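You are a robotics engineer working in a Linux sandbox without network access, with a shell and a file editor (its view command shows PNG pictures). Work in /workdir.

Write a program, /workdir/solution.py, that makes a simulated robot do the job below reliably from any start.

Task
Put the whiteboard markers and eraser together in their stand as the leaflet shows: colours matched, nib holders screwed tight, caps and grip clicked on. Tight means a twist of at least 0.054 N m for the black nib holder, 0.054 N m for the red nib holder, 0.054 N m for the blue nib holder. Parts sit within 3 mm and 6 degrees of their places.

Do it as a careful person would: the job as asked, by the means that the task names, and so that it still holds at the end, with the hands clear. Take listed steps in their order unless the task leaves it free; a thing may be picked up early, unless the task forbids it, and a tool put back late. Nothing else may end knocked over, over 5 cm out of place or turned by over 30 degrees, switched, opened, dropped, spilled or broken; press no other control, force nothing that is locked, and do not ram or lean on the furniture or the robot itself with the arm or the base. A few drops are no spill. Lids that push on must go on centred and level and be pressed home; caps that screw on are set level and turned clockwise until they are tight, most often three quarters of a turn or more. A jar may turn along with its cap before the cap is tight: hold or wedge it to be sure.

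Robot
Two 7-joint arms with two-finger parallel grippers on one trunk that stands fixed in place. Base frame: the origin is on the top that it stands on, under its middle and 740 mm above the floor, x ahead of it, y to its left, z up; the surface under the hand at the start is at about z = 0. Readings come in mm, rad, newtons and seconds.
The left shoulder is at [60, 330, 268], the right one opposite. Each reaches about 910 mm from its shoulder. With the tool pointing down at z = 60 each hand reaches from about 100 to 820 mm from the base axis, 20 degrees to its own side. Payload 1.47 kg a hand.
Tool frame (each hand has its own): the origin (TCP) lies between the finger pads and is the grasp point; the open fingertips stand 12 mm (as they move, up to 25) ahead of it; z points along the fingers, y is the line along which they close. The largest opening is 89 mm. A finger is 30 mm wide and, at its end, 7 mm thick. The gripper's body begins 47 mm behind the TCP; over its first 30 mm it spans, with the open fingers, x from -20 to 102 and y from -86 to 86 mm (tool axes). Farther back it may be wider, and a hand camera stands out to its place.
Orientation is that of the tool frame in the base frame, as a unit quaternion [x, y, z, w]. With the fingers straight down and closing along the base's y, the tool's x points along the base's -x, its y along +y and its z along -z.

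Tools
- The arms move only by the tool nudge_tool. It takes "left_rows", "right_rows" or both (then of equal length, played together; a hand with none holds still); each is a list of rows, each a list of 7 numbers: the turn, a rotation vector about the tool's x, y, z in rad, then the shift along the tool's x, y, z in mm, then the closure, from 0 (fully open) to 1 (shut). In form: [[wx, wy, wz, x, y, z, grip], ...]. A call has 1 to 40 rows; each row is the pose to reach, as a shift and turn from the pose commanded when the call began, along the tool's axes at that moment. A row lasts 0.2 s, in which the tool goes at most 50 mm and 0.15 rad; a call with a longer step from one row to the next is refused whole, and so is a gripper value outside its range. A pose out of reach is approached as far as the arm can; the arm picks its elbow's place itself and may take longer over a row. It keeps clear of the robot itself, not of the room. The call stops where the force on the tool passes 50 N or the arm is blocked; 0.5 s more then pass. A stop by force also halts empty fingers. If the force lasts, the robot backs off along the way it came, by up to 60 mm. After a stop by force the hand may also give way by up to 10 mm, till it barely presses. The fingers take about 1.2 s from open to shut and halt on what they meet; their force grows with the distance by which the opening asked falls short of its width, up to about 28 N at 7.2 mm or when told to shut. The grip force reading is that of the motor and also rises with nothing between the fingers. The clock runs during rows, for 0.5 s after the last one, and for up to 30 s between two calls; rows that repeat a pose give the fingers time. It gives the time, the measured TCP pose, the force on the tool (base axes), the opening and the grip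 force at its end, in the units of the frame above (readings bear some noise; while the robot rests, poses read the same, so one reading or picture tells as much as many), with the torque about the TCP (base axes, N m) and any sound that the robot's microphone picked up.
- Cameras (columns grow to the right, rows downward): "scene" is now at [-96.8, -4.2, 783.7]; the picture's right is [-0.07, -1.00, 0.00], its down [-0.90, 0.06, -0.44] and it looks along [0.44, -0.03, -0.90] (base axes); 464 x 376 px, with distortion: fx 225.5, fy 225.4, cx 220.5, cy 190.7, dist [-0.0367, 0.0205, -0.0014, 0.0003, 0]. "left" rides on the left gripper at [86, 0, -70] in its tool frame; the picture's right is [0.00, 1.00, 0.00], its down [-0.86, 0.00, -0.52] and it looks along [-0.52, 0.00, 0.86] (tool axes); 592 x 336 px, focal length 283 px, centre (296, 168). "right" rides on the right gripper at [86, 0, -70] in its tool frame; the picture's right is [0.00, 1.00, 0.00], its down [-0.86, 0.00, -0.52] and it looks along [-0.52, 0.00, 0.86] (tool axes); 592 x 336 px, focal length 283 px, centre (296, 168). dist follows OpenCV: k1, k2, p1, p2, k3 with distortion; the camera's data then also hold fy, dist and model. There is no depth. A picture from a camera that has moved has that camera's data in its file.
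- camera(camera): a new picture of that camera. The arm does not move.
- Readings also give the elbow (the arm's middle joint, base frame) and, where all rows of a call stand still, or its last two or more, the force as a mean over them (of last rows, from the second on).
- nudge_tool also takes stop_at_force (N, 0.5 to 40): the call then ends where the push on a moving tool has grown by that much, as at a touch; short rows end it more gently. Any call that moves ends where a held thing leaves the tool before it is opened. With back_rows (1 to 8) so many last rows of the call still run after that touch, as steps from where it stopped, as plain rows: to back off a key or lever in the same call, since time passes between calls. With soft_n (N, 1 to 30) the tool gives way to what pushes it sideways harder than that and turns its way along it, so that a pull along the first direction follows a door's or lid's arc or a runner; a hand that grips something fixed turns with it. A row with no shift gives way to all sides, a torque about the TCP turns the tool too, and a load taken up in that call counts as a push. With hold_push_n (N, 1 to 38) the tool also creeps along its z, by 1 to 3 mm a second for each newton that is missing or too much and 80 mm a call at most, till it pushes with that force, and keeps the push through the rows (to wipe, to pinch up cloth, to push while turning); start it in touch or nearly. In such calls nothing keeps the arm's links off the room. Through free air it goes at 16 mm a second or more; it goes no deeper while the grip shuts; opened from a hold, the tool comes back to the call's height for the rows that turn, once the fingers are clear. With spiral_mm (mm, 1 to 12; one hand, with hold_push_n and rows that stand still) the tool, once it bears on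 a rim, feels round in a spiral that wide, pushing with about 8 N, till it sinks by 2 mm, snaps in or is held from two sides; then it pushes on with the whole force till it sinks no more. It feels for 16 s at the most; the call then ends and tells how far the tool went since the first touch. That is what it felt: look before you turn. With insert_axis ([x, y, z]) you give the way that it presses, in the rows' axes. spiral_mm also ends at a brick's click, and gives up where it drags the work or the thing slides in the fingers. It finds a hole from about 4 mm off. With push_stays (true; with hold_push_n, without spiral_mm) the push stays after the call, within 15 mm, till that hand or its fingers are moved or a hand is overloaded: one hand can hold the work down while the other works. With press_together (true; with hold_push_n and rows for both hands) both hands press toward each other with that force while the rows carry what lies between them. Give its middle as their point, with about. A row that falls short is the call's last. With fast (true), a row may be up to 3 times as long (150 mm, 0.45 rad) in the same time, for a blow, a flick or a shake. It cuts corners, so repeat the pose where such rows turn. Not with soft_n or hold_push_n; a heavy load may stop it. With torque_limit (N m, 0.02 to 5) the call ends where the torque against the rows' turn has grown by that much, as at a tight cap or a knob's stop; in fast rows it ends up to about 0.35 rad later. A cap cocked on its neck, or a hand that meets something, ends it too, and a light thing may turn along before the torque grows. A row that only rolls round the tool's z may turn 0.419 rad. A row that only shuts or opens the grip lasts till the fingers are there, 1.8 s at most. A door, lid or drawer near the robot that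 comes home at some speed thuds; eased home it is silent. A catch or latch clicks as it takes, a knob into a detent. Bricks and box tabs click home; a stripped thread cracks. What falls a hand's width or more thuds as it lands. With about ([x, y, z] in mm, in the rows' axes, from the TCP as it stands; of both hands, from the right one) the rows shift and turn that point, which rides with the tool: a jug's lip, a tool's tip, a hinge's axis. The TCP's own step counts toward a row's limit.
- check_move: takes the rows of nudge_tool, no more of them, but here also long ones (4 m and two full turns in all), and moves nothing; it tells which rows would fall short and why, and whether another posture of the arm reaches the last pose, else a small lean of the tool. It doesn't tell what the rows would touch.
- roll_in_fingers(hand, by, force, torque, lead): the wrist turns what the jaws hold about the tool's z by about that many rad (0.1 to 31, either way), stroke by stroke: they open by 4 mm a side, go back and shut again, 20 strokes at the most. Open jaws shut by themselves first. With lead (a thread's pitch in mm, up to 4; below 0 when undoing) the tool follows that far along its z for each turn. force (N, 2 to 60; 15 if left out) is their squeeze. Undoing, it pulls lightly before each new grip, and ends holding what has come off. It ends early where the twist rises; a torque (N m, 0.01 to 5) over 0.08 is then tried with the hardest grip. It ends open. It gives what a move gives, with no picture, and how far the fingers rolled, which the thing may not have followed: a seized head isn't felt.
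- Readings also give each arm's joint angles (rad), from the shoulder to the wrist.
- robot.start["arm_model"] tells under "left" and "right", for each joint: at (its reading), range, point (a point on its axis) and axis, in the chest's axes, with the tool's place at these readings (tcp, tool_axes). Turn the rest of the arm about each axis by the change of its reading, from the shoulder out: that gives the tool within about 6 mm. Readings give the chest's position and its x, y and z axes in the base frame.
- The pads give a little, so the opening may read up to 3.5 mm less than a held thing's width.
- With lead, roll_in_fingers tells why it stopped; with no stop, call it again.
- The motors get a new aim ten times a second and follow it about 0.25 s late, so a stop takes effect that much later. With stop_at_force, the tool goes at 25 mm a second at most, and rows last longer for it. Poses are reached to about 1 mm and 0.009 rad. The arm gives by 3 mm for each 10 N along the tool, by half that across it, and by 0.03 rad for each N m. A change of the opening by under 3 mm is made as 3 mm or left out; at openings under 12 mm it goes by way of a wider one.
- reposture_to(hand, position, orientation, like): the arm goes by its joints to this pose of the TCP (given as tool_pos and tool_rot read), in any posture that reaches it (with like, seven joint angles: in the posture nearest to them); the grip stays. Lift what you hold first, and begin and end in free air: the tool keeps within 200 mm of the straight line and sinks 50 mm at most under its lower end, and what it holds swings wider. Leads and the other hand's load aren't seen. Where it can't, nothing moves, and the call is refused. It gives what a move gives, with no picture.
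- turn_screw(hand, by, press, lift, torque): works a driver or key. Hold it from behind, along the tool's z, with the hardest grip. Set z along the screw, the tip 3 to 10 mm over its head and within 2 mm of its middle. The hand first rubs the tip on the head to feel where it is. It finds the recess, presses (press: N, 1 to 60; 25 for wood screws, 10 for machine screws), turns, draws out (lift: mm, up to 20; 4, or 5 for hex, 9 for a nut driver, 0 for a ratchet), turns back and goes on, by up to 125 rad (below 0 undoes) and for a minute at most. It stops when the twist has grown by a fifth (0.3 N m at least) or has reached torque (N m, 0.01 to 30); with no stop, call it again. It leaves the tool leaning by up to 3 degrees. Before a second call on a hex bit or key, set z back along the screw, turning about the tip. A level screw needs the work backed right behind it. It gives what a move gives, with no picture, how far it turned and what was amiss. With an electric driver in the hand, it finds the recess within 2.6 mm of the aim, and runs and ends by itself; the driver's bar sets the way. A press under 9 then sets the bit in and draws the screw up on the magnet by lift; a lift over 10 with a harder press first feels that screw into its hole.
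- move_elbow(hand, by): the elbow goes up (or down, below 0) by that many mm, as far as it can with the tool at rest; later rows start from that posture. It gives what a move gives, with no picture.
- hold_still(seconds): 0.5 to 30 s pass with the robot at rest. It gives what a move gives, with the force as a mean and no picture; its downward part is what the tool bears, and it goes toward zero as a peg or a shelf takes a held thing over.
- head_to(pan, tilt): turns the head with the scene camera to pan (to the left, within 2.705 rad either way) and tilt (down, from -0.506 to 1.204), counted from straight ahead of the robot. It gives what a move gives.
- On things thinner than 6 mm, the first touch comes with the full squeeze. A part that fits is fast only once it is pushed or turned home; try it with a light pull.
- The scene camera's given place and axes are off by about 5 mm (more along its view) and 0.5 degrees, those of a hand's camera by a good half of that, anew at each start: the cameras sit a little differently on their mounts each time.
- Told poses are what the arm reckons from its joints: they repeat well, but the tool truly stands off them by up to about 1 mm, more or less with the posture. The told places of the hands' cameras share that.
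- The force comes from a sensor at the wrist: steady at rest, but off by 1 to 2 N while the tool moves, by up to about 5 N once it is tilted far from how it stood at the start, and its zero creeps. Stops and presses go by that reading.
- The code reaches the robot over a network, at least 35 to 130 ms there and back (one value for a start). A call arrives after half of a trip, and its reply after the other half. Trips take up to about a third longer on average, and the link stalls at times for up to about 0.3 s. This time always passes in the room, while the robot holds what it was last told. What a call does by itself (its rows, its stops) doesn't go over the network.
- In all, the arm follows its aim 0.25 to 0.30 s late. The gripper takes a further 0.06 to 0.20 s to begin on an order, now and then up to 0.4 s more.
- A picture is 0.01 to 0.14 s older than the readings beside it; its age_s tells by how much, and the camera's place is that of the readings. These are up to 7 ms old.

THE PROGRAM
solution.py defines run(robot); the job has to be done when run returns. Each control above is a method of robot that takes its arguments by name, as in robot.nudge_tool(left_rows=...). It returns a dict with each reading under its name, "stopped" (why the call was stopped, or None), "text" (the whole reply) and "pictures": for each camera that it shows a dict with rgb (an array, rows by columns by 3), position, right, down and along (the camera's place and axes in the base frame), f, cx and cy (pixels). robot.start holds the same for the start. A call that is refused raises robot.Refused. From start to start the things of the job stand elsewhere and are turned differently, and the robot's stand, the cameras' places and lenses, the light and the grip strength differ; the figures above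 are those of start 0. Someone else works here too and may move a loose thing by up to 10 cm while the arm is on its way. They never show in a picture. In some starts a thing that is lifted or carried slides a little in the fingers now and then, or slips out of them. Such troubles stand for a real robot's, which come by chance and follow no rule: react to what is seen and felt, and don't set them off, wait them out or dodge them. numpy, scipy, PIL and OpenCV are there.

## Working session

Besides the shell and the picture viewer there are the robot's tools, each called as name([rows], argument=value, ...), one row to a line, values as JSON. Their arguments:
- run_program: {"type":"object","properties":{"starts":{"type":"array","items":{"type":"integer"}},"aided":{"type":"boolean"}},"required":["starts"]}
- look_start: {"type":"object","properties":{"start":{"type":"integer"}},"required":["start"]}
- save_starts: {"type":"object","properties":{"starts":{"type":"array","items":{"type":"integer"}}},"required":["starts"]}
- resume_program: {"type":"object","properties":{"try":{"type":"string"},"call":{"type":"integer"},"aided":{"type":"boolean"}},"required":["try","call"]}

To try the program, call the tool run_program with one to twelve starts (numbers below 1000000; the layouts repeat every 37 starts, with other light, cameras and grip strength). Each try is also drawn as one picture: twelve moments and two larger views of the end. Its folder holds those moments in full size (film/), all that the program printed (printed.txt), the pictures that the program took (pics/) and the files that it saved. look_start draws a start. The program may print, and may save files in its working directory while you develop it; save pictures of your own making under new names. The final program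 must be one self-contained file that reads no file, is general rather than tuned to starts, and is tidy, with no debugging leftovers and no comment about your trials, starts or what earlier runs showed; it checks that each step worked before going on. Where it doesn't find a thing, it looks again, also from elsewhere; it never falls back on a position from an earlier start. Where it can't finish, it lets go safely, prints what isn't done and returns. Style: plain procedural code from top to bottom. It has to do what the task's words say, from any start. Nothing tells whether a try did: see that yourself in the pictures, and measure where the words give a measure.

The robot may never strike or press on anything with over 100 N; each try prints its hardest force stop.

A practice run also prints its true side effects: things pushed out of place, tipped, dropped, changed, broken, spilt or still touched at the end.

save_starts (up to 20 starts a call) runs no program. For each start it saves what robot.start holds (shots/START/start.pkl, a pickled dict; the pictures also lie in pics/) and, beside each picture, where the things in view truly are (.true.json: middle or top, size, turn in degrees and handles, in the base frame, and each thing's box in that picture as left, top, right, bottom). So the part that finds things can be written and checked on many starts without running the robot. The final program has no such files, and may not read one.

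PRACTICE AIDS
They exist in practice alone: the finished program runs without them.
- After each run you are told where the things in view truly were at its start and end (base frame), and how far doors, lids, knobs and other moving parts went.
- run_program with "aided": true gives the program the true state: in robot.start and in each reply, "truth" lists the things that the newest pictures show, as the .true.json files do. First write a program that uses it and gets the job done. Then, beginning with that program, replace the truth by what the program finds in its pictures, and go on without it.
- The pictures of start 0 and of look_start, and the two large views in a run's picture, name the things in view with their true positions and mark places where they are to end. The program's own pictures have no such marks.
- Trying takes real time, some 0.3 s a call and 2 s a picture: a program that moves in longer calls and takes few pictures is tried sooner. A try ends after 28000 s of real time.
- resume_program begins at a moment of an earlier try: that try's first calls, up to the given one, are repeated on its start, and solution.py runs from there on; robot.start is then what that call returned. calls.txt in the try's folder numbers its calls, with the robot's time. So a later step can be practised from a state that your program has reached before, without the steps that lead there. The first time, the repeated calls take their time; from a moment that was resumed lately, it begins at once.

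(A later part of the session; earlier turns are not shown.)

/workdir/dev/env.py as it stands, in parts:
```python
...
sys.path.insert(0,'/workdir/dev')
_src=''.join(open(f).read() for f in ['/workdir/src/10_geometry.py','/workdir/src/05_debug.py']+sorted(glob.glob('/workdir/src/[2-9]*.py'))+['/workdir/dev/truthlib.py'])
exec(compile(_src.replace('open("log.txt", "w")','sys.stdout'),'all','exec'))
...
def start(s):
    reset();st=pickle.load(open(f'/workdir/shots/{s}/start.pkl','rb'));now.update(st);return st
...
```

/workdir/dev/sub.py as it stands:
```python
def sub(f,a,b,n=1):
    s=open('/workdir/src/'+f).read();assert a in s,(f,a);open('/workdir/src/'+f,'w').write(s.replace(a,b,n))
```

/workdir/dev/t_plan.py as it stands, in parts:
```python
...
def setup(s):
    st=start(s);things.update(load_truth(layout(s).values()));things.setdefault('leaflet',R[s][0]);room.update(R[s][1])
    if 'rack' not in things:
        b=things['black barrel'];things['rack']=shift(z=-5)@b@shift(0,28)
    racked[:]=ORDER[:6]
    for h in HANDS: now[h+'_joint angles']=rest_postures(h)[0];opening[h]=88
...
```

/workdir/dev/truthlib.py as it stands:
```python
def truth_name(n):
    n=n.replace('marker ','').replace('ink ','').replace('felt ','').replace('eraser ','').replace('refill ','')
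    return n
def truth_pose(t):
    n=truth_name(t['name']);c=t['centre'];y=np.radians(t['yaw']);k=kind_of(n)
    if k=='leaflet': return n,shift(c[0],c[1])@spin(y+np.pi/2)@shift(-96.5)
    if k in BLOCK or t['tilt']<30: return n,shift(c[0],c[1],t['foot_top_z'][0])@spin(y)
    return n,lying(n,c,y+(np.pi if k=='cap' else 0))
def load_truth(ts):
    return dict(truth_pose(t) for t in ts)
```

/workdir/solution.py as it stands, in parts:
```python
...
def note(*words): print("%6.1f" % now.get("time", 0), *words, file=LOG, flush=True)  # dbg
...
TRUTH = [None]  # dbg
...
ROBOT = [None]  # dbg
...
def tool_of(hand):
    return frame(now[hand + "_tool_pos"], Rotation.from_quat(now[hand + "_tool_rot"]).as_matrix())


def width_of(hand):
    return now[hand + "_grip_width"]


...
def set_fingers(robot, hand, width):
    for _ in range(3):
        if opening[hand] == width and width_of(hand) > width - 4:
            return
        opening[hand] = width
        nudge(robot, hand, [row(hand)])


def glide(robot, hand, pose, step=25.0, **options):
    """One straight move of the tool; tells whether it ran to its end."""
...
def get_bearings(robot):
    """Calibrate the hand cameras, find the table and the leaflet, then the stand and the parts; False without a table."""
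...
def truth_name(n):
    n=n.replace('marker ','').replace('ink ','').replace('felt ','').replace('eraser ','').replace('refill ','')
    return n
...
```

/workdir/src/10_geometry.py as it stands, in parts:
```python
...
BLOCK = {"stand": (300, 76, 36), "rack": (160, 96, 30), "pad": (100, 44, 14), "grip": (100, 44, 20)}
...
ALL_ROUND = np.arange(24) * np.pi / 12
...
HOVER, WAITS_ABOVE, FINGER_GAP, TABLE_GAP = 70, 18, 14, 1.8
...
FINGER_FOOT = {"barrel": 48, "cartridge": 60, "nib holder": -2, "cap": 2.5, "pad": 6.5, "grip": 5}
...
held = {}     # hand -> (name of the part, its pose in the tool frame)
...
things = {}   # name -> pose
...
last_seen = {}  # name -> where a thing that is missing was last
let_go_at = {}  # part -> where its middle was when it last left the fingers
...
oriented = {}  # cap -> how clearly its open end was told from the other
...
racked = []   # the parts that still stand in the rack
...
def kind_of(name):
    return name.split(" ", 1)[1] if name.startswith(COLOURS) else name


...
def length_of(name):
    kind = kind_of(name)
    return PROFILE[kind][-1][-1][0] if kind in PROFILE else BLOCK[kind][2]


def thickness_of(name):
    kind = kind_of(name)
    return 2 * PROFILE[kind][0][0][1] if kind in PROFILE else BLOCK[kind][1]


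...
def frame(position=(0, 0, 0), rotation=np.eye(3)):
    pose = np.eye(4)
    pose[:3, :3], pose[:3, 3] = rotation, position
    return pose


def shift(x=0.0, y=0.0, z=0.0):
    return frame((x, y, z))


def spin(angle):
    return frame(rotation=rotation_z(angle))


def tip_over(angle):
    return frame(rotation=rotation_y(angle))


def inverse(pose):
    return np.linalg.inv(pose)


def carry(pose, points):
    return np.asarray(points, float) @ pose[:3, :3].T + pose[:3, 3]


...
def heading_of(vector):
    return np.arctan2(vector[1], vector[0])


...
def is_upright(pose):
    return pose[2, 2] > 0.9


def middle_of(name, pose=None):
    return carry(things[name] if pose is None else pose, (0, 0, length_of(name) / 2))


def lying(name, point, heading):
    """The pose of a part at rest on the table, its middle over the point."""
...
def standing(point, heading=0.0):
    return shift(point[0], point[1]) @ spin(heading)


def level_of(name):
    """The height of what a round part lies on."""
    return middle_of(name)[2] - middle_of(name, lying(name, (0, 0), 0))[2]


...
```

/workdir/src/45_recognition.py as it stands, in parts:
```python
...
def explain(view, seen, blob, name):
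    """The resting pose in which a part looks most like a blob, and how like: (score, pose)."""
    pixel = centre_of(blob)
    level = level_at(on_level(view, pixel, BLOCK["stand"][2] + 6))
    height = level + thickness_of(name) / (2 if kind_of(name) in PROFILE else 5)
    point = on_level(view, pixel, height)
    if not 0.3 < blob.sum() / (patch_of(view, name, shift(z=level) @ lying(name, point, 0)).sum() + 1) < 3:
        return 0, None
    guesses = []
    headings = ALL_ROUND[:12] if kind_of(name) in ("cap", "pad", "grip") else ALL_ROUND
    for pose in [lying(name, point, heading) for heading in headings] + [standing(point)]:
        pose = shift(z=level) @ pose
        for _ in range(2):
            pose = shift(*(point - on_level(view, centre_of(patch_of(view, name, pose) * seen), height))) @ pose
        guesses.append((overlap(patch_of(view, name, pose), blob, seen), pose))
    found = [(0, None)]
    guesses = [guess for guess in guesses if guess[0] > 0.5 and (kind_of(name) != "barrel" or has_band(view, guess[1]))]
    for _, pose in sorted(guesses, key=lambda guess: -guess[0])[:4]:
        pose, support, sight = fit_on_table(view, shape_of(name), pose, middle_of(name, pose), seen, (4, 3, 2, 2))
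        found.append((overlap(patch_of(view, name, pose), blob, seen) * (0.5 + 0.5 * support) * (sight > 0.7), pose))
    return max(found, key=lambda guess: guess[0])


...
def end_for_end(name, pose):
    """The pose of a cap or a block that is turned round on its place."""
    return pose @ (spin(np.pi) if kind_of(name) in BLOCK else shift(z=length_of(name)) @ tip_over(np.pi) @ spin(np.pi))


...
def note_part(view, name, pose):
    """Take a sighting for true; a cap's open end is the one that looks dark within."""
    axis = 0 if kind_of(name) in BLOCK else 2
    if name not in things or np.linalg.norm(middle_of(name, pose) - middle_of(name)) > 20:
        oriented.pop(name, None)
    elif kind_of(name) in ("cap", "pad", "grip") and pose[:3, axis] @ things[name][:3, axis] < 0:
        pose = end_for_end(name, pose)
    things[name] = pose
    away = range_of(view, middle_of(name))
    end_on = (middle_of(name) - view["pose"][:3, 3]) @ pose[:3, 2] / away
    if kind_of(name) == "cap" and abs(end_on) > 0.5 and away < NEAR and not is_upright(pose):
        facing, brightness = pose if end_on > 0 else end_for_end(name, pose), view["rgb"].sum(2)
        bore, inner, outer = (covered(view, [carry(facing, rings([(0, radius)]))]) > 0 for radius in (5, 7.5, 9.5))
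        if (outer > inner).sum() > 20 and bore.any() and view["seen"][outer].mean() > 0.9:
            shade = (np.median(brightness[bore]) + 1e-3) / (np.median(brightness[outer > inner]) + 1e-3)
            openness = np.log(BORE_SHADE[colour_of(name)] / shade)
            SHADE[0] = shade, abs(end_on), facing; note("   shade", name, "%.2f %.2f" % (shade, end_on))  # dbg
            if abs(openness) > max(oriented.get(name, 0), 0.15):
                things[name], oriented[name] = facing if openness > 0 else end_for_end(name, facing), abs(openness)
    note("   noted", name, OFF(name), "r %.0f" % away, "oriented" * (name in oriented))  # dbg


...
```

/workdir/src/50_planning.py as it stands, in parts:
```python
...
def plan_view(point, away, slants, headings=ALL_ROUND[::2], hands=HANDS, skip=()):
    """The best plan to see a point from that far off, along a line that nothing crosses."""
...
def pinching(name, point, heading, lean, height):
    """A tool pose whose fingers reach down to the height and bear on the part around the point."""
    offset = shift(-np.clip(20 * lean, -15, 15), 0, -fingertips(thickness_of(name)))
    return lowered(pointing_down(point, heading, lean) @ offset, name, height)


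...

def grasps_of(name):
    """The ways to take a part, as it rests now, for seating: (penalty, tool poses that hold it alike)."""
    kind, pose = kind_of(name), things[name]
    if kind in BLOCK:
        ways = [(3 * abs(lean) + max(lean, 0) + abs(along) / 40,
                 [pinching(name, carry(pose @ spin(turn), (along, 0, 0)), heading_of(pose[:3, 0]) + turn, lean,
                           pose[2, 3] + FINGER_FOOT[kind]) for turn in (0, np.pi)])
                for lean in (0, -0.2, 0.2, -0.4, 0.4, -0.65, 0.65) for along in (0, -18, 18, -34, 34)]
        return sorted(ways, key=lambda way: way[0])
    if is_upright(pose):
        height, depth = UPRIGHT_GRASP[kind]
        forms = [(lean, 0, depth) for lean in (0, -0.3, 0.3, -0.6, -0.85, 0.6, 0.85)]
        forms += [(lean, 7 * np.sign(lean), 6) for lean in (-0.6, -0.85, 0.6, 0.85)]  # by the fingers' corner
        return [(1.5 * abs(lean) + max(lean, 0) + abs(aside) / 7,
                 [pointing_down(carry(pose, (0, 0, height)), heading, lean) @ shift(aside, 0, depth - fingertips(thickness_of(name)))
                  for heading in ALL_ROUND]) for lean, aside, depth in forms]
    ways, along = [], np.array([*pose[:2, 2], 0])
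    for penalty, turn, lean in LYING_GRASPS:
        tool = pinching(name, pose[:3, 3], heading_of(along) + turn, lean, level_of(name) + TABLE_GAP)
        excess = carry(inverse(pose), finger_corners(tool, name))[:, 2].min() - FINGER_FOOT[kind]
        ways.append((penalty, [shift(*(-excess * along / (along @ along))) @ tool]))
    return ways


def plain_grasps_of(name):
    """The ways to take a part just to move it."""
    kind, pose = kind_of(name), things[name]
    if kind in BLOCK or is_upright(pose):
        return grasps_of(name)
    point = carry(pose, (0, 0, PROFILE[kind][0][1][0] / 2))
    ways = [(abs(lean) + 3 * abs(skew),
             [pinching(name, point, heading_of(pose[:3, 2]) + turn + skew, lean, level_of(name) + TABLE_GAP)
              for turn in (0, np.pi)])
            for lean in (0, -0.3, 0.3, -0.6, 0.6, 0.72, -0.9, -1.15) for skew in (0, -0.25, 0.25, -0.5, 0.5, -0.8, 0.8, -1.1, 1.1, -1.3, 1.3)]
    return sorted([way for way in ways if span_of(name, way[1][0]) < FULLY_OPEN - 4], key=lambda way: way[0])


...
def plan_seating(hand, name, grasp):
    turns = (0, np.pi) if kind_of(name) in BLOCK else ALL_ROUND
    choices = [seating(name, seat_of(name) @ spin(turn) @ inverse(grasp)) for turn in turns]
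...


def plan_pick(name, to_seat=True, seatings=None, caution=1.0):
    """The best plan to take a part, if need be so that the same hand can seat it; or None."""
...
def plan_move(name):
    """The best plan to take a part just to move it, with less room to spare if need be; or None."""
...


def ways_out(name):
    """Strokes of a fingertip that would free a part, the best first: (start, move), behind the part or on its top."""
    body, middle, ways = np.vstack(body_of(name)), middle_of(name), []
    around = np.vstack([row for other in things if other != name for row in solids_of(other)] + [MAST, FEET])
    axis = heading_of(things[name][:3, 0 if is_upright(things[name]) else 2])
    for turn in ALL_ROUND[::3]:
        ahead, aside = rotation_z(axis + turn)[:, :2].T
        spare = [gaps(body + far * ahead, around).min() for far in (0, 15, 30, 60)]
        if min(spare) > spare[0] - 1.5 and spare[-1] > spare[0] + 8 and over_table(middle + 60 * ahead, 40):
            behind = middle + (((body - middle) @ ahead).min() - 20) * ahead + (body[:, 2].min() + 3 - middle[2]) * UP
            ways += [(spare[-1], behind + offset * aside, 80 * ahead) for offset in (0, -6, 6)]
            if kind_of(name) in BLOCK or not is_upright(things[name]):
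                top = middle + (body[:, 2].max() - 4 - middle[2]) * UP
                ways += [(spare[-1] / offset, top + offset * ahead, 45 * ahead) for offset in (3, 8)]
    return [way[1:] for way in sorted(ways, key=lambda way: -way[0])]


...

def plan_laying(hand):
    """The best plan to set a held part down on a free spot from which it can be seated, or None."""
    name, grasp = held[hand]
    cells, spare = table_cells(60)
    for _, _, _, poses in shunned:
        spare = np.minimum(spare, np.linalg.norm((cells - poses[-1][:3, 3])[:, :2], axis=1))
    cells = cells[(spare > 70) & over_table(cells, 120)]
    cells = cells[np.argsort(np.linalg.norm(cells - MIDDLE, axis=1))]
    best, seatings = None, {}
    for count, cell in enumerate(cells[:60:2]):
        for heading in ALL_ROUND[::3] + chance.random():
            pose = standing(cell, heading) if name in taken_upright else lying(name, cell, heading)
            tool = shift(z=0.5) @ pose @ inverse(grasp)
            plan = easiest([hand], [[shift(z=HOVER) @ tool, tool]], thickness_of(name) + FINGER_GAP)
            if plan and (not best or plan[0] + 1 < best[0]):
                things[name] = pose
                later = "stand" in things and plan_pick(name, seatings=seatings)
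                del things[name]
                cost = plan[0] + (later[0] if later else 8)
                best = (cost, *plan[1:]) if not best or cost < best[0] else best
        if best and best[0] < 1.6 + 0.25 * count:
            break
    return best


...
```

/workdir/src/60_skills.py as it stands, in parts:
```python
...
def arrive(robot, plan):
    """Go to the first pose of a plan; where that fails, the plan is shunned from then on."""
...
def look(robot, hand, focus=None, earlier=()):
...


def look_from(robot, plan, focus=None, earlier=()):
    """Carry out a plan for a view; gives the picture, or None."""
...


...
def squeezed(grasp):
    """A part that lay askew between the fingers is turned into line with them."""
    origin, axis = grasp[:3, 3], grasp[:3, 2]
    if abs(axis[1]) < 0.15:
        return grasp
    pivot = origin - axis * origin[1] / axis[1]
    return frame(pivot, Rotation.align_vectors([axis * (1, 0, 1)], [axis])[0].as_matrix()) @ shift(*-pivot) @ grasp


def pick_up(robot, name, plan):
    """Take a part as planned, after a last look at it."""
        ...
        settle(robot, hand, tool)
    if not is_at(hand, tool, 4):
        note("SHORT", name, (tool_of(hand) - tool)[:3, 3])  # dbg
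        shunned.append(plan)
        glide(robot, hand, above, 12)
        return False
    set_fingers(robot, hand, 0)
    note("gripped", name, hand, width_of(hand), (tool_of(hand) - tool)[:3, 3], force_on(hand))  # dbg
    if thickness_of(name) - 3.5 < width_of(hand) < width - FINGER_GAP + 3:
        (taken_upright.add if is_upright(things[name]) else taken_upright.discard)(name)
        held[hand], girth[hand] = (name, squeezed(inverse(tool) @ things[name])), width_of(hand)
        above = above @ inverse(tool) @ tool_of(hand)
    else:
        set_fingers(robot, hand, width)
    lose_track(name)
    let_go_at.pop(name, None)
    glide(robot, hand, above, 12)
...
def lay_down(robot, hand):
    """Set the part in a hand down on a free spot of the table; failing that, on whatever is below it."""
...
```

```bash
cd /workdir; cp -r src /tmp/src_before_blocks; python - <<'EOF'
exec(open('/workdir/dev/sub.py').read())
sub('10_geometry.py','''def level_of(name):
    """The height of what a round part lies on."""
''','''def ways_to_rest(name, point, heading):
    """The poses in which a block may rest, its middle over the point: flat, on either end, on its side."""
    length, width, height = BLOCK[name]
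    turns = ((np.eye(4), height), (tip_over(np.pi / 2), length), (tip_over(-np.pi / 2), length),
             (spin(np.pi / 2) @ tip_over(np.pi / 2) @ spin(-np.pi / 2), width))
    return [standing(point, heading) @ shift(z=size / 2) @ turn @ shift(z=-height / 2) for turn, size in turns]


def level_of(name):
    """The height of what a part lies on."""
    if name in BLOCK:
        return middle_of(name)[2] - abs(things[name][2, :3]) @ BLOCK[name] / 2
''')
sub('50_planning.py','''def grasps_of(name):
    """The ways to take a part, as it rests now, for seating: (penalty, tool poses that hold it alike)."""
    kind, pose = kind_of(name), things[name]
    if kind in BLOCK:
        ways = [(3 * abs(lean) + max(lean, 0) + abs(along) / 40,
                 [pinching(name, carry(pose @ spin(turn), (along, 0, 0)), heading_of(pose[:3, 0]) + turn, lean,
                           pose[2, 3] + FINGER_FOOT[kind]) for turn in (0, np.pi)])
                for lean in (0, -0.2, 0.2, -0.4, 0.4, -0.65, 0.65) for along in (0, -18, 18, -34, 34)]
        return sorted(ways, key=lambda way: way[0])
''','''def block_grasps_of(name, foot):
    """The ways to take a block with the fingers ending so far above its bottom.

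    One that isn't flat and right way up is taken aslant near an end: a quarter turn of the hand then
    sets it on end, or from there lays it flat.
    """
    pose = things[name]
    leans, spots = (0, -0.2, 0.2, -0.4, 0.4, -0.65, 0.65), (0, -18, 18, -34, 34)
    if not is_upright(pose):
        leans, spots = (-0.8, -0.65, -0.95), (18, 34)
    if abs(pose[2, 0]) < 0.9:
        pose = shift(z=level_of(name)) @ standing(middle_of(name), heading_of(pose[:3, 0]))
    ways = [(3 * abs(lean - leans[0]) + max(lean, 0) + abs(along) / 40,
             [pose @ spin(turn) @ pinching(name, (along, 0, 0), 0, lean, foot) for turn in (0, np.pi)])
            for lean in leans for along in spots]
    return sorted(ways, key=lambda way: way[0])


def grasps_of(name):
    """The ways to take a part, as it rests now, for seating: (penalty, tool poses that hold it alike)."""
    kind, pose = kind_of(name), things[name]
    if kind in BLOCK:
        return block_grasps_of(name, FINGER_FOOT[kind]) if is_upright(pose) and level_of(name) < 5 else []
''')
sub('50_planning.py','''    if kind in BLOCK or is_upright(pose):
        return grasps_of(name)
''','''    if kind in BLOCK:
        return block_grasps_of(name, TABLE_GAP + 1)
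    if is_upright(pose):
        return grasps_of(name)
''')
sub('50_planning.py','''things[name][:3, 0 if is_upright(things[name]) else 2])''','''things[name][:3, 0 if name in BLOCK or is_upright(things[name]) else 2])''')
sub('50_planning.py','''def plan_laying(hand):''','''def laid_pose(hand, point, heading):
    """How a held part can be set down: a round one as it was taken, a block flat or else on end."""
    name, grasp = held[hand]
    if name not in BLOCK:
        return standing(point, heading) if name in taken_upright else lying(name, point, heading)
    return min(ways_to_rest(name, point, heading)[:3], key=lambda pose: max((pose @ inverse(grasp))[2, 2], -0.5))


def plan_laying(hand):''')
sub('50_planning.py','''            pose = standing(cell, heading) if name in taken_upright else lying(name, cell, heading)
''','''            pose = laid_pose(hand, cell, heading)
''')
sub('50_planning.py','''plan_pick(name, seatings=seatings)''','''plan_pick(name, name not in BLOCK or is_upright(pose), seatings)''')
sub('60_skills.py','''    if abs(axis[1]) < 0.15:''','''    if not 0.15 < abs(axis[1]) < 0.985:''')
sub('60_skills.py','''    if thickness_of(name) - 3.5 < width_of(hand) < width - FINGER_GAP + 3:''','''    if min(thickness_of(name), width - FINGER_GAP) - 3.5 < width_of(hand) < width - FINGER_GAP + 5:''')
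sub('45_recognition.py','''    for pose in [lying(name, point, heading) for heading in headings] + [standing(point)]:
''','''    poses = [lying(name, point, heading) for heading in headings] + [standing(point)]
    if name in BLOCK and name in let_go_at:
        poses += [pose for heading in headings for pose in ways_to_rest(name, point, heading)[2:]]
    for pose in poses:
''')
sub('45_recognition.py','''    """The pose of a cap or a block that is turned round on its place."""
    return pose @ (spin(np.pi) if kind_of(name) in BLOCK else shift(z=length_of(name)) @ tip_over(np.pi) @ spin(np.pi))
''','''    """The pose of a part that is turned over on its place, its lower end where the upper one was."""
    return pose @ shift(z=length_of(name)) @ tip_over(np.pi) @ spin(np.pi)
''')
sub('45_recognition.py','''    axis = 0 if kind_of(name) in BLOCK else 2
    if name not in things or np.linalg.norm(middle_of(name, pose) - middle_of(name)) > 20:
        oriented.pop(name, None)
    elif kind_of(name) in ("cap", "pad", "grip") and pose[:3, axis] @ things[name][:3, axis] < 0:
        pose = end_for_end(name, pose)
''','''    if name not in things or np.linalg.norm(middle_of(name, pose) - middle_of(name)) > 20:
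        oriented.pop(name, None)
    elif kind_of(name) in ("cap", "pad", "grip"):
        alike = [turned @ spin(turn) for turned in (pose, end_for_end(name, pose)) for turn in (0, np.pi)[:1 + (name in BLOCK)]]
        pose = max(alike, key=lambda turned: (turned * things[name])[:3, :3].sum(0) @ (name in BLOCK, 0, 1))
''')
EOF
cat > dev/exp_block.py <<'EOF'


def true_block(name):
    for t in TRUTH[0] or []:
        if truth_name(t["name"]) == name:
            c, y, (lo, hi) = np.array(t["centre"], float), np.radians(t["yaw"]), t["foot_top_z"]
            note("TRUE", name, c, t["yaw"], t["tilt"], lo, hi)
            flat, end, _, side = ways_to_rest(name, c, y)
            if t["tilt"] < 9: return shift(z=lo) @ flat
            if t["tilt"] > 171: return shift(z=lo + 4 * (name == "pad")) @ end_for_end(name, flat)
            if abs(t["tilt"] - 90) < 5 and hi - lo < 50: return shift(z=lo) @ side
            return None
    return None


def run(robot):
    global note_parts
    ROBOT[0] = robot
    luck = np.random.default_rng(int(abs(robot.start["left_tool_pos"][0] * 10 + robot.start["pictures"]["left"]["f"] * 100)))
    get_bearings(robot)
    real_note_parts = note_parts
    for trial in range(9):
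        name = "grip" if trial % 3 == 2 else "pad"
        if name not in things: continue
        note("=====", name, trial)
        note_parts = lambda view, focus: None
        plan = plan_move(name)
        if not plan or not pick_up(robot, name, plan): continue
        hand = plan[1]; _, grasp = held[hand]
        if trial % 3 == 0:
            plan = plan_seating(hand, name, shift(z=0) @ grasp) if (inverse(grasp))[2, 2] < -0.5 else None
            if plan and arrive(robot, plan):
                glide(robot, hand, shift(*luck.uniform(-22, 22, 2), luck.uniform(-25, 30)) @ tool_of(hand) @ spin(luck.uniform(-.5, .5)) @ tip_over(luck.uniform(-.15, .15)))
        else:
            plan = plan_laying(hand)
            if plan and arrive(robot, plan):
                glide(robot, hand, shift(0, 0, luck.uniform(30, 170)) @ tool_of(hand) @ frame(rotation=Rotation.from_rotvec(luck.uniform(-.5, .5, 3)).as_matrix()))
        if hand not in held: continue
        spot = middle_of(name, tool_of(hand) @ grasp)
        note("DROP", name, spot)
        held.pop(hand); set_fingers(robot, hand, 70); let_go_at[name] = last_seen[name] = spot
        pose, spot = None, spot * (1, 1, 0) + (0, 0, 20)
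        for away, slants in ((300, (0.3,)), (200, (0.6,)), (190, (0.95,)), (260, (0.65,))):
            if look_from(robot, plan_view(spot, away, slants, luck.permutation(ALL_ROUND)[:7])):
                found = true_block(name)
                if found is not None:
                    pose = things[name] = found; spot = middle_of(name)
        if pose is not None and not is_upright(pose) and trial > 3:
            for _ in range(2):
                plan = plan_move(name); note("TURN", name, plan and plan[0])
                if plan and pick_up(robot, name, plan):
                    lay_down(robot, plan[1]); look(robot, plan[1]); true_block(name)
    note("FINAL")
EOF
dev/build.sh; cat dev/exp_block.py >> solution.py; python - <<'EOF'
exec(open('/workdir/dev/t_plan.py').read().split("if __name__")[0])
setup(0); racked.clear()
for n in ('grip','pad'):
  for k in (3,4):
    W=ways_to_rest(n,middle_of(n),0.3); things[n]=(W+[end_for_end(n,W[0])])[k]
    for stage in range(2):
        t=time.time();p=plan_move(n)
        if not p: print('no pick');break
        held[p[1]]=n,inverse(p[3][1])@things.pop(n); q=plan_laying(p[1]); g=held.pop(p[1])[1]
        if not q: print('no lay');break
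        things[n]=shift(z=-.5)@q[3][1]@g
        print(n,k,p[1],'%.1f'%p[0],p[3][1][:3,3],p[3][1][:3,2],'->',q[3][1][:3,3],q[3][1][:3,2],'%.1f'%q[0],things[n][2,:3],'%.0fs'%(time.time()-t))
EOF
```

```text
2220 solution.py
grip 3 left 2.2 [427.57  32.75  30.05] [ 0.69  0.21 -0.7 ] -> [373.53 -14.79  75.03] [ 0.56  0.41 -0.72] 1.2 [-1. -0.  0.] 1s
grip 3 right 1.0 [391.93 -26.12  74.53] [-0.41  0.56 -0.72] -> [386.54 -33.64  30.55] [-0.19  0.69 -0.7 ] 1.2 [-0. -0.  1.] 0s
grip 4 left 2.0 [403.43  -2.75  30.05] [-0.69 -0.21 -0.7 ] -> [393.59   4.75  75.03] [-0.47 -0.51 -0.72] 1.3 [ 1. -0. -0.] 0s
grip 4 left 1.0 [366.41 -24.75  74.53] [ 0.47  0.51 -0.72] -> [397.06   7.63  30.55] [-0.5  -0.52 -0.7 ] 1.2 [-0. -0.  1.] 0s
pad 3 left 1.7 [152.43 -93.75  30.05] [-0.69 -0.21 -0.7 ] -> [ 265.53 -124.15   75.03] [-0.48 -0.51 -0.72] 1.4 [ 1. -0.  0.] 1s
pad 3 right 1.1 [ 276.75 -145.84   74.53] [-0.51  0.48 -0.72] -> [ 279.41 -145.     30.55] [-0.57  0.44 -0.7 ] 1.6 [0. 0. 1.] 0s
pad 4 left 1.8 [ 283.43 -122.75   30.05] [-0.69 -0.21 -0.7 ] -> [ 237.32 -125.9    75.03] [ 0.69 -0.12 -0.72] 1.2 [ 1. -0. -0.] 1s
pad 4 right 0.9 [ 282.68 -134.1    74.53] [-0.69  0.12 -0.72] -> [ 276.35 -148.29   30.55] [-0.48  0.53 -0.7 ] 1.7 [-0.  0.  1.] 0s
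```

```bash
cd /workdir; wc -l src/*.py; cat dev/exp_block.py; cat dev/build.sh
```

```text
    21 src/05_debug.py
   318 src/10_geometry.py
   131 src/20_clearance.py
   223 src/30_motion.py
   352 src/40_vision.py
   399 src/45_recognition.py
   237 src/50_planning.py
   438 src/60_skills.py
    91 src/70_job.py
  2210 total


def true_block(name):
    for t in TRUTH[0] or []:
        if truth_name(t["name"]) == name:
            c, y, (lo, hi) = np.array(t["centre"], float), np.radians(t["yaw"]), t["foot_top_z"]
            note("TRUE", name, c, t["yaw"], t["tilt"], lo, hi)
            flat, end, _, side = ways_to_rest(name, c, y)
            if t["tilt"] < 9: return shift(z=lo) @ flat
            if t["tilt"] > 171: return shift(z=lo + 4 * (name == "pad")) @ end_for_end(name, flat)
            if abs(t["tilt"] - 90) < 5 and hi - lo < 50: return shift(z=lo) @ side
            return None
    return None


def run(robot):
    global note_parts
    ROBOT[0] = robot
    luck = np.random.default_rng(int(abs(robot.start["left_tool_pos"][0] * 10 + robot.start["pictures"]["left"]["f"] * 100)))
    get_bearings(robot)
    real_note_parts = note_parts
    for trial in range(9):
        name = "grip" if trial % 3 == 2 else "pad"
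        if name not in things: continue
        note("=====", name, trial)
        note_parts = lambda view, focus: None
        plan = plan_move(name)
        if not plan or not pick_up(robot, name, plan): continue
        hand = plan[1]; _, grasp = held[hand]
        if trial % 3 == 0:
            plan = plan_seating(hand, name, shift(z=0) @ grasp) if (inverse(grasp))[2, 2] < -0.5 else None
            if plan and arrive(robot, plan):
                glide(robot, hand, shift(*luck.uniform(-22, 22, 2), luck.uniform(-25, 30)) @ tool_of(hand) @ spin(luck.uniform(-.5, .5)) @ tip_over(luck.uniform(-.15, .15)))
        else:
            plan = plan_laying(hand)
            if plan and arrive(robot, plan):
                glide(robot, hand, shift(0, 0, luck.uniform(30, 170)) @ tool_of(hand) @ frame(rotation=Rotation.from_rotvec(luck.uniform(-.5, .5, 3)).as_matrix()))
        if hand not in held: continue
        spot = middle_of(name, tool_of(hand) @ grasp)
        note("DROP", name, spot)
        held.pop(hand); set_fingers(robot, hand, 70); let_go_at[name] = last_seen[name] = spot
        pose, spot = None, spot * (1, 1, 0) + (0, 0, 20)
        for away, slants in ((300, (0.3,)), (200, (0.6,)), (190, (0.95,)), (260, (0.65,))):
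            if look_from(robot, plan_view(spot, away, slants, luck.permutation(ALL_ROUND)[:7])):
                found = true_block(name)
                if found is not None:
                    pose = things[name] = found; spot = middle_of(name)
        if pose is not None and not is_upright(pose) and trial > 3:
            for _ in range(2):
                plan = plan_move(name); note("TURN", name, plan and plan[0])
                if plan and pick_up(robot, name, plan):
                    lay_down(robot, plan[1]); look(robot, plan[1]); true_block(name)
    note("FINAL")
#!/bin/bash
# build.sh        -> solution.py with logging ;  build.sh final -> stripped
cd /workdir/src
if [ "$1" = final ]; then cat 10_* [2-9]*.py | grep -v '# dbg$' > ../solution.py
else cat 10_* 05_* [2-9]*.py ../dev/truthlib.py > ../solution.py; fi
cd ..; python3 -m py_compile solution.py && rm -rf __pycache__; wc -l solution.py
```

run_program(starts=[370,375,381,388,394,401], aided=true)

```text
start 370: the program ran to its end; ended at 106 s after 61 calls; force stops 0; side effects: none; picture: runs/047_start370/film.png
truly, at the start (base frame, mm): marker stand middle [263.0, 112.0, 18.0], turned -89.0 degrees; black marker barrel middle [381.0, 279.0, 48.0], turned -75.0 degrees; black ink cartridge middle [449.0, 240.0, 49.0], turned -75.0 degrees; red marker barrel middle [394.0, 226.0, 48.0], turned -75.0 degrees; red ink cartridge middle [421.0, 347.0, 49.0], turned -75.0 degrees; blue marker barrel middle [367.0, 332.0, 48.0], turned -75.0 degrees; blue ink cartridge middle [435.0, 293.0, 49.0], turned -75.0 degrees; felt pad middle [129.0, -101.0, 9.0], turned 80.0 degrees; black nib holder middle [146.0, -236.0, 9.0], turned 98.0 degrees; black marker cap middle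 [279.0, -305.0, 11.0], turned 8.0 degrees; red nib holder middle [446.0, -70.0, 9.0], turned -115.0 degrees; red marker cap middle [318.0, -255.0, 11.0], turned -162.0 degrees; blue nib holder middle [360.0, 122.0, 9.0], turned -158.0 degrees; blue marker cap middle [349.0, -135.0, 11.0], turned -74.0 degrees; eraser grip middle [451.0, 40.0, 10.0], turned 69.0 degrees; leaflet middle [641.0, 128.0, 133.0], turned -93.0 degrees
truly, at the end (base frame, mm): marker stand middle [263.0, 112.0, 18.0], turned -89.0 degrees; black marker barrel middle [381.0, 279.0, 48.0], turned -75.0 degrees; black ink cartridge middle [449.0, 240.0, 49.0], turned -75.0 degrees; red marker barrel middle [394.0, 226.0, 48.0], turned -75.0 degrees; red ink cartridge middle [421.0, 347.0, 49.0], turned -75.0 degrees; blue marker barrel middle [367.0, 332.0, 48.0], turned -75.0 degrees; blue ink cartridge middle [435.0, 293.0, 49.0], turned -75.0 degrees; felt pad middle [168.0, -24.0, 9.0], turned 80.0 degrees; black nib holder middle [146.0, -236.0, 9.0], turned 98.0 degrees; black marker cap middle [279.0, -305.0, 11.0], turned 8.0 degrees; red nib holder middle [444.0, -69.0, 9.0], turned -150.0 degrees; red marker cap middle [318.0, -255.0, 11.0], turned -162.0 degrees; blue nib holder middle [360.0, 122.0, 9.0], turned -158.0 degrees; blue marker cap middle [349.0, -135.0, 11.0], turned -74.0 degrees; eraser grip middle [376.0, -30.0, 10.0], turned 56.0 degrees; leaflet middle [641.0, 128.0, 133.0], turned -93.0 degrees

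start 375: the program ran to its end; ended at 316 s after 197 calls; force stops 0; side effects: none; picture: runs/047_start375/film.png
truly, at the start (base frame, mm): marker stand middle [166.0, 21.0, 18.0], turned 64.0 degrees; black marker barrel middle [374.0, 229.0, 48.0], turned -86.0 degrees; black ink cartridge middle [434.0, 178.0, 49.0], turned -86.0 degrees; red marker barrel middle [378.0, 174.0, 48.0], turned -86.0 degrees; red ink cartridge middle [426.0, 288.0, 49.0], turned -86.0 degrees; blue marker barrel middle [370.0, 283.0, 48.0], turned -86.0 degrees; blue ink cartridge middle [430.0, 233.0, 49.0], turned -86.0 degrees; felt pad middle [331.0, -21.0, 9.0], turned 79.0 degrees; black nib holder middle [328.0, -121.0, 9.0], turned -152.0 degrees; black marker cap middle [235.0, -174.0, 11.0], turned -160.0 degrees; red nib holder middle [410.0, 84.0, 9.0], turned 120.0 degrees; red marker cap middle [362.0, -292.0, 11.0], turned 135.0 degrees; blue nib holder middle [254.0, -329.0, 9.0], turned -148.0 degrees; blue marker cap middle [298.0, -229.0, 11.0], turned 43.0 degrees; eraser grip middle [477.0, -219.0, 10.0], turned 22.0 degrees; refill rack middle [402.0, 231.0, 15.0], turned -86.0 degrees
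truly, at the end (base frame, mm):

start 381: the program ran to its end; ended at 127 s after 82 calls; force stops 0; side effects: none; picture: runs/047_start381/film.png
truly, at the start (base frame, mm): marker stand middle [137.0, 77.0, 18.0], turned 81.0 degrees; black marker barrel middle [302.0, 338.0, 48.0], turned -69.0 degrees; black ink cartridge middle [374.0, 306.0, 49.0], turned -69.0 degrees; red marker barrel middle [321.0, 286.0, 48.0], turned -69.0 degrees; red ink cartridge middle [335.0, 409.0, 49.0], turned -69.0 degrees; blue marker barrel middle [283.0, 389.0, 48.0], turned -69.0 degrees; blue ink cartridge middle [355.0, 357.0, 49.0], turned -69.0 degrees; felt pad middle [370.0, 68.0, 9.0], turned -5.0 degrees; black nib holder middle [284.0, -158.0, 9.0], turned -48.0 degrees; black marker cap middle [302.0, -58.0, 11.0], turned 150.0 degrees; red nib holder middle [402.0, -88.0, 9.0], turned -110.0 degrees; red marker cap middle [401.0, -186.0, 11.0], turned 88.0 degrees; blue nib holder middle [58.0, -148.0, 9.0], turned -49.0 degrees; blue marker cap middle [265.0, 105.0, 11.0], turned -151.0 degrees; eraser grip middle [155.0, -249.0, 10.0], turned 173.0 degrees; refill rack middle [328.0, 347.0, 15.0], turned -69.0 degrees
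truly, at the end (base frame, mm):

start 388: the program ran to its end; ended at 317 s after 192 calls; force stops 0; side effects: none; picture: runs/047_start388/film.png
truly, at the start (base frame, mm): marker stand middle [287.0, 88.0, 18.0], turned -82.0 degrees; black marker barrel middle [330.0, 410.0, 48.0], turned -60.0 degrees; black ink cartridge middle [406.0, 391.0, 49.0], turned -60.0 degrees; red marker barrel middle [358.0, 363.0, 48.0], turned -60.0 degrees; red ink cartridge middle [351.0, 486.0, 49.0], turned -60.0 degrees; blue marker barrel middle [302.0, 458.0, 48.0], turned -60.0 degrees; blue ink cartridge middle [378.0, 439.0, 49.0], turned -60.0 degrees; felt pad middle [399.0, -54.0, 9.0], turned 74.0 degrees; black nib holder middle [187.0, -32.0, 9.0], turned 118.0 degrees; black marker cap middle [508.0, -232.0, 11.0], turned 152.0 degrees; red nib holder middle [183.0, -182.0, 9.0], turned -46.0 degrees; red marker cap middle [318.0, -113.0, 11.0], turned -111.0 degrees; blue nib holder middle [392.0, 185.0, 9.0], turned 148.0 degrees; blue marker cap middle [404.0, 35.0, 11.0], turned -75.0 degrees; eraser grip middle [138.0, 124.0, 10.0], turned -143.0 degrees; refill rack middle [354.0, 424.0, 15.0], turned -60.0 degrees
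truly, at the end (base frame, mm): marker stand middle [287.0, 88.0, 18.0], turned -82.0 degrees; black marker barrel middle [330.0, 410.0, 48.0], turned -60.0 degrees; black ink cartridge middle [406.0, 391.0, 49.0], turned -60.0 degrees; red marker barrel middle [358.0, 363.0, 48.0], turned -60.0 degrees; red ink cartridge middle [351.0, 486.0, 49.0], turned -60.0 degrees; blue ink cartridge middle [378.0, 439.0, 49.0], turned -60.0 degrees; felt pad middle [408.0, -175.0, 9.0], turned -34.0 degrees; black nib holder middle [187.0, -32.0, 9.0], turned 118.0 degrees; black marker cap middle [508.0, -232.0, 11.0], turned 152.0 degrees; red nib holder middle [183.0, -182.0, 9.0], turned -46.0 degrees; red marker cap middle [318.0, -113.0, 11.0], turned -111.0 degrees; blue nib holder middle [392.0, 185.0, 9.0], turned 148.0 degrees; blue marker cap middle [404.0, 35.0, 11.0], turned -75.0 degrees; eraser grip middle [195.0, 44.0, 10.0], turned 177.0 degrees; refill rack middle [354.0, 424.0, 15.0], turned -60.0 degrees

start 394: the program ran to its end; ended at 182 s after 102 calls; force stops 0; side effects: none; picture: runs/047_start394/film.png
truly, at the start (base frame, mm): marker stand middle [174.0, -92.0, 18.0], turned -91.0 degrees; black marker barrel middle [329.0, 145.0, 48.0], turned -124.0 degrees; black ink cartridge middle [346.0, 68.0, 49.0], turned -124.0 degrees; red marker barrel middle [299.0, 99.0, 48.0], turned -124.0 degrees; red ink cartridge middle [406.0, 160.0, 49.0], turned -124.0 degrees; blue marker barrel middle [360.0, 190.0, 48.0], turned -124.0 degrees; blue ink cartridge middle [376.0, 114.0, 49.0], turned -124.0 degrees; felt pad middle [268.0, -419.0, 9.0], turned 12.0 degrees; black nib holder middle [422.0, -380.0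, 9.0], turned -87.0 degrees; black marker cap middle [425.0, -285.0, 11.0], turned -171.0 degrees; red nib holder middle [377.0, -82.0, 9.0], turned 161.0 degrees; blue nib holder middle [343.0, -196.0, 9.0], turned 124.0 degrees; blue marker cap middle [349.0, -317.0, 11.0], turned -153.0 degrees; eraser grip middle [462.0, -536.0, 10.0], turned -12.0 degrees; refill rack middle [353.0, 129.0, 15.0], turned -124.0 degrees; leaflet middle [621.0, -117.0, 133.0], turned -99.0 degrees
truly, at the end (base frame, mm): marker stand middle [174.0, -92.0, 18.0], turned -91.0 degrees; black marker barrel middle [329.0, 145.0, 48.0], turned -124.0 degrees; black ink cartridge middle [346.0, 68.0, 49.0], turned -124.0 degrees; red marker barrel middle [299.0, 99.0, 48.0], turned -124.0 degrees; red ink cartridge middle [406.0, 160.0, 49.0], turned -124.0 degrees; blue marker barrel middle [360.0, 190.0, 48.0], turned -124.0 degrees; blue ink cartridge middle [376.0, 114.0, 49.0], turned -124.0 degrees; felt pad middle [336.0, -418.0, 9.0], turned 16.0 degrees; black nib holder middle [422.0, -380.0, 9.0], turned -87.0 degrees; black marker cap middle [425.0, -285.0, 11.0], turned -171.0 degrees; red nib holder middle [377.0, -84.0, 9.0], turned -165.0 degrees; blue nib holder middle [343.0, -196.0, 9.0], turned 124.0 degrees; blue marker cap middle [349.0, -317.0, 11.0], turned -153.0 degrees; eraser grip middle [455.0, -3.0, 10.0], turned 10.0 degrees; leaflet middle [621.0, -117.0, 133.0], turned -99.0 degrees; refill rack middle [353.0, 129.0, 15.0], turned -124.0 degrees

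start 401: the program ran to its end; ended at 176 s after 100 calls; force stops 0; side effects: none; picture: runs/047_start401/film.png
truly, at the start (base frame, mm): marker stand middle [275.0, 62.0, 18.0], turned 2.0 degrees; black marker barrel middle [320.0, 213.0, 48.0], turned -52.0 degrees; black ink cartridge middle [398.0, 204.0, 49.0], turned -52.0 degrees; red marker barrel middle [354.0, 169.0, 48.0], turned -52.0 degrees; red ink cartridge middle [331.0, 290.0, 49.0], turned -52.0 degrees; blue marker barrel middle [286.0, 256.0, 48.0], turned -52.0 degrees; blue ink cartridge middle [364.0, 247.0, 49.0], turned -52.0 degrees; felt pad middle [473.0, -41.0, 9.0], turned -94.0 degrees; black marker cap middle [237.0, -332.0, 11.0], turned 128.0 degrees; red nib holder middle [274.0, -135.0, 9.0], turned -134.0 degrees; red marker cap middle [495.0, -356.0, 11.0], turned -101.0 degrees; blue nib holder middle [399.0, -251.0, 9.0], turned 8.0 degrees; blue marker cap middle [340.0, -98.0, 11.0], turned 53.0 degrees; eraser grip middle [349.0, -472.0, 10.0], turned -78.0 degrees; refill rack middle [342.0, 230.0, 15.0], turned -52.0 degrees; leaflet middle [628.0, 29.0, 133.0], turned -95.0 degrees
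truly, at the end (base frame, mm): marker stand middle [275.0, 62.0, 18.0], turned 2.0 degrees; black marker barrel middle [320.0, 213.0, 48.0], turned -52.0 degrees; black ink cartridge middle [398.0, 204.0, 49.0], turned -52.0 degrees; red marker barrel middle [354.0, 169.0, 48.0], turned -52.0 degrees; red ink cartridge middle [331.0, 290.0, 49.0], turned -52.0 degrees; blue marker barrel middle [286.0, 256.0, 48.0], turned -52.0 degrees; blue ink cartridge middle [364.0, 247.0, 49.0], turned -52.0 degrees; felt pad middle [481.0, -29.0, 9.0], turned -89.0 degrees; black marker cap middle [237.0, -332.0, 11.0], turned 128.0 degrees; red nib holder middle [274.0, -135.0, 9.0], turned -134.0 degrees; red marker cap middle [495.0, -356.0, 11.0], turned -101.0 degrees; blue nib holder middle [399.0, -251.0, 9.0], turned 8.0 degrees; blue marker cap middle [340.0, -98.0, 11.0], turned 53.0 degrees; eraser grip middle [451.0, -105.0, 10.0], turned -53.0 degrees; leaflet middle [628.0, 29.0, 133.0], turned -95.0 degrees; refill rack middle [342.0, 230.0, 15.0], turned -52.0 degrees
```

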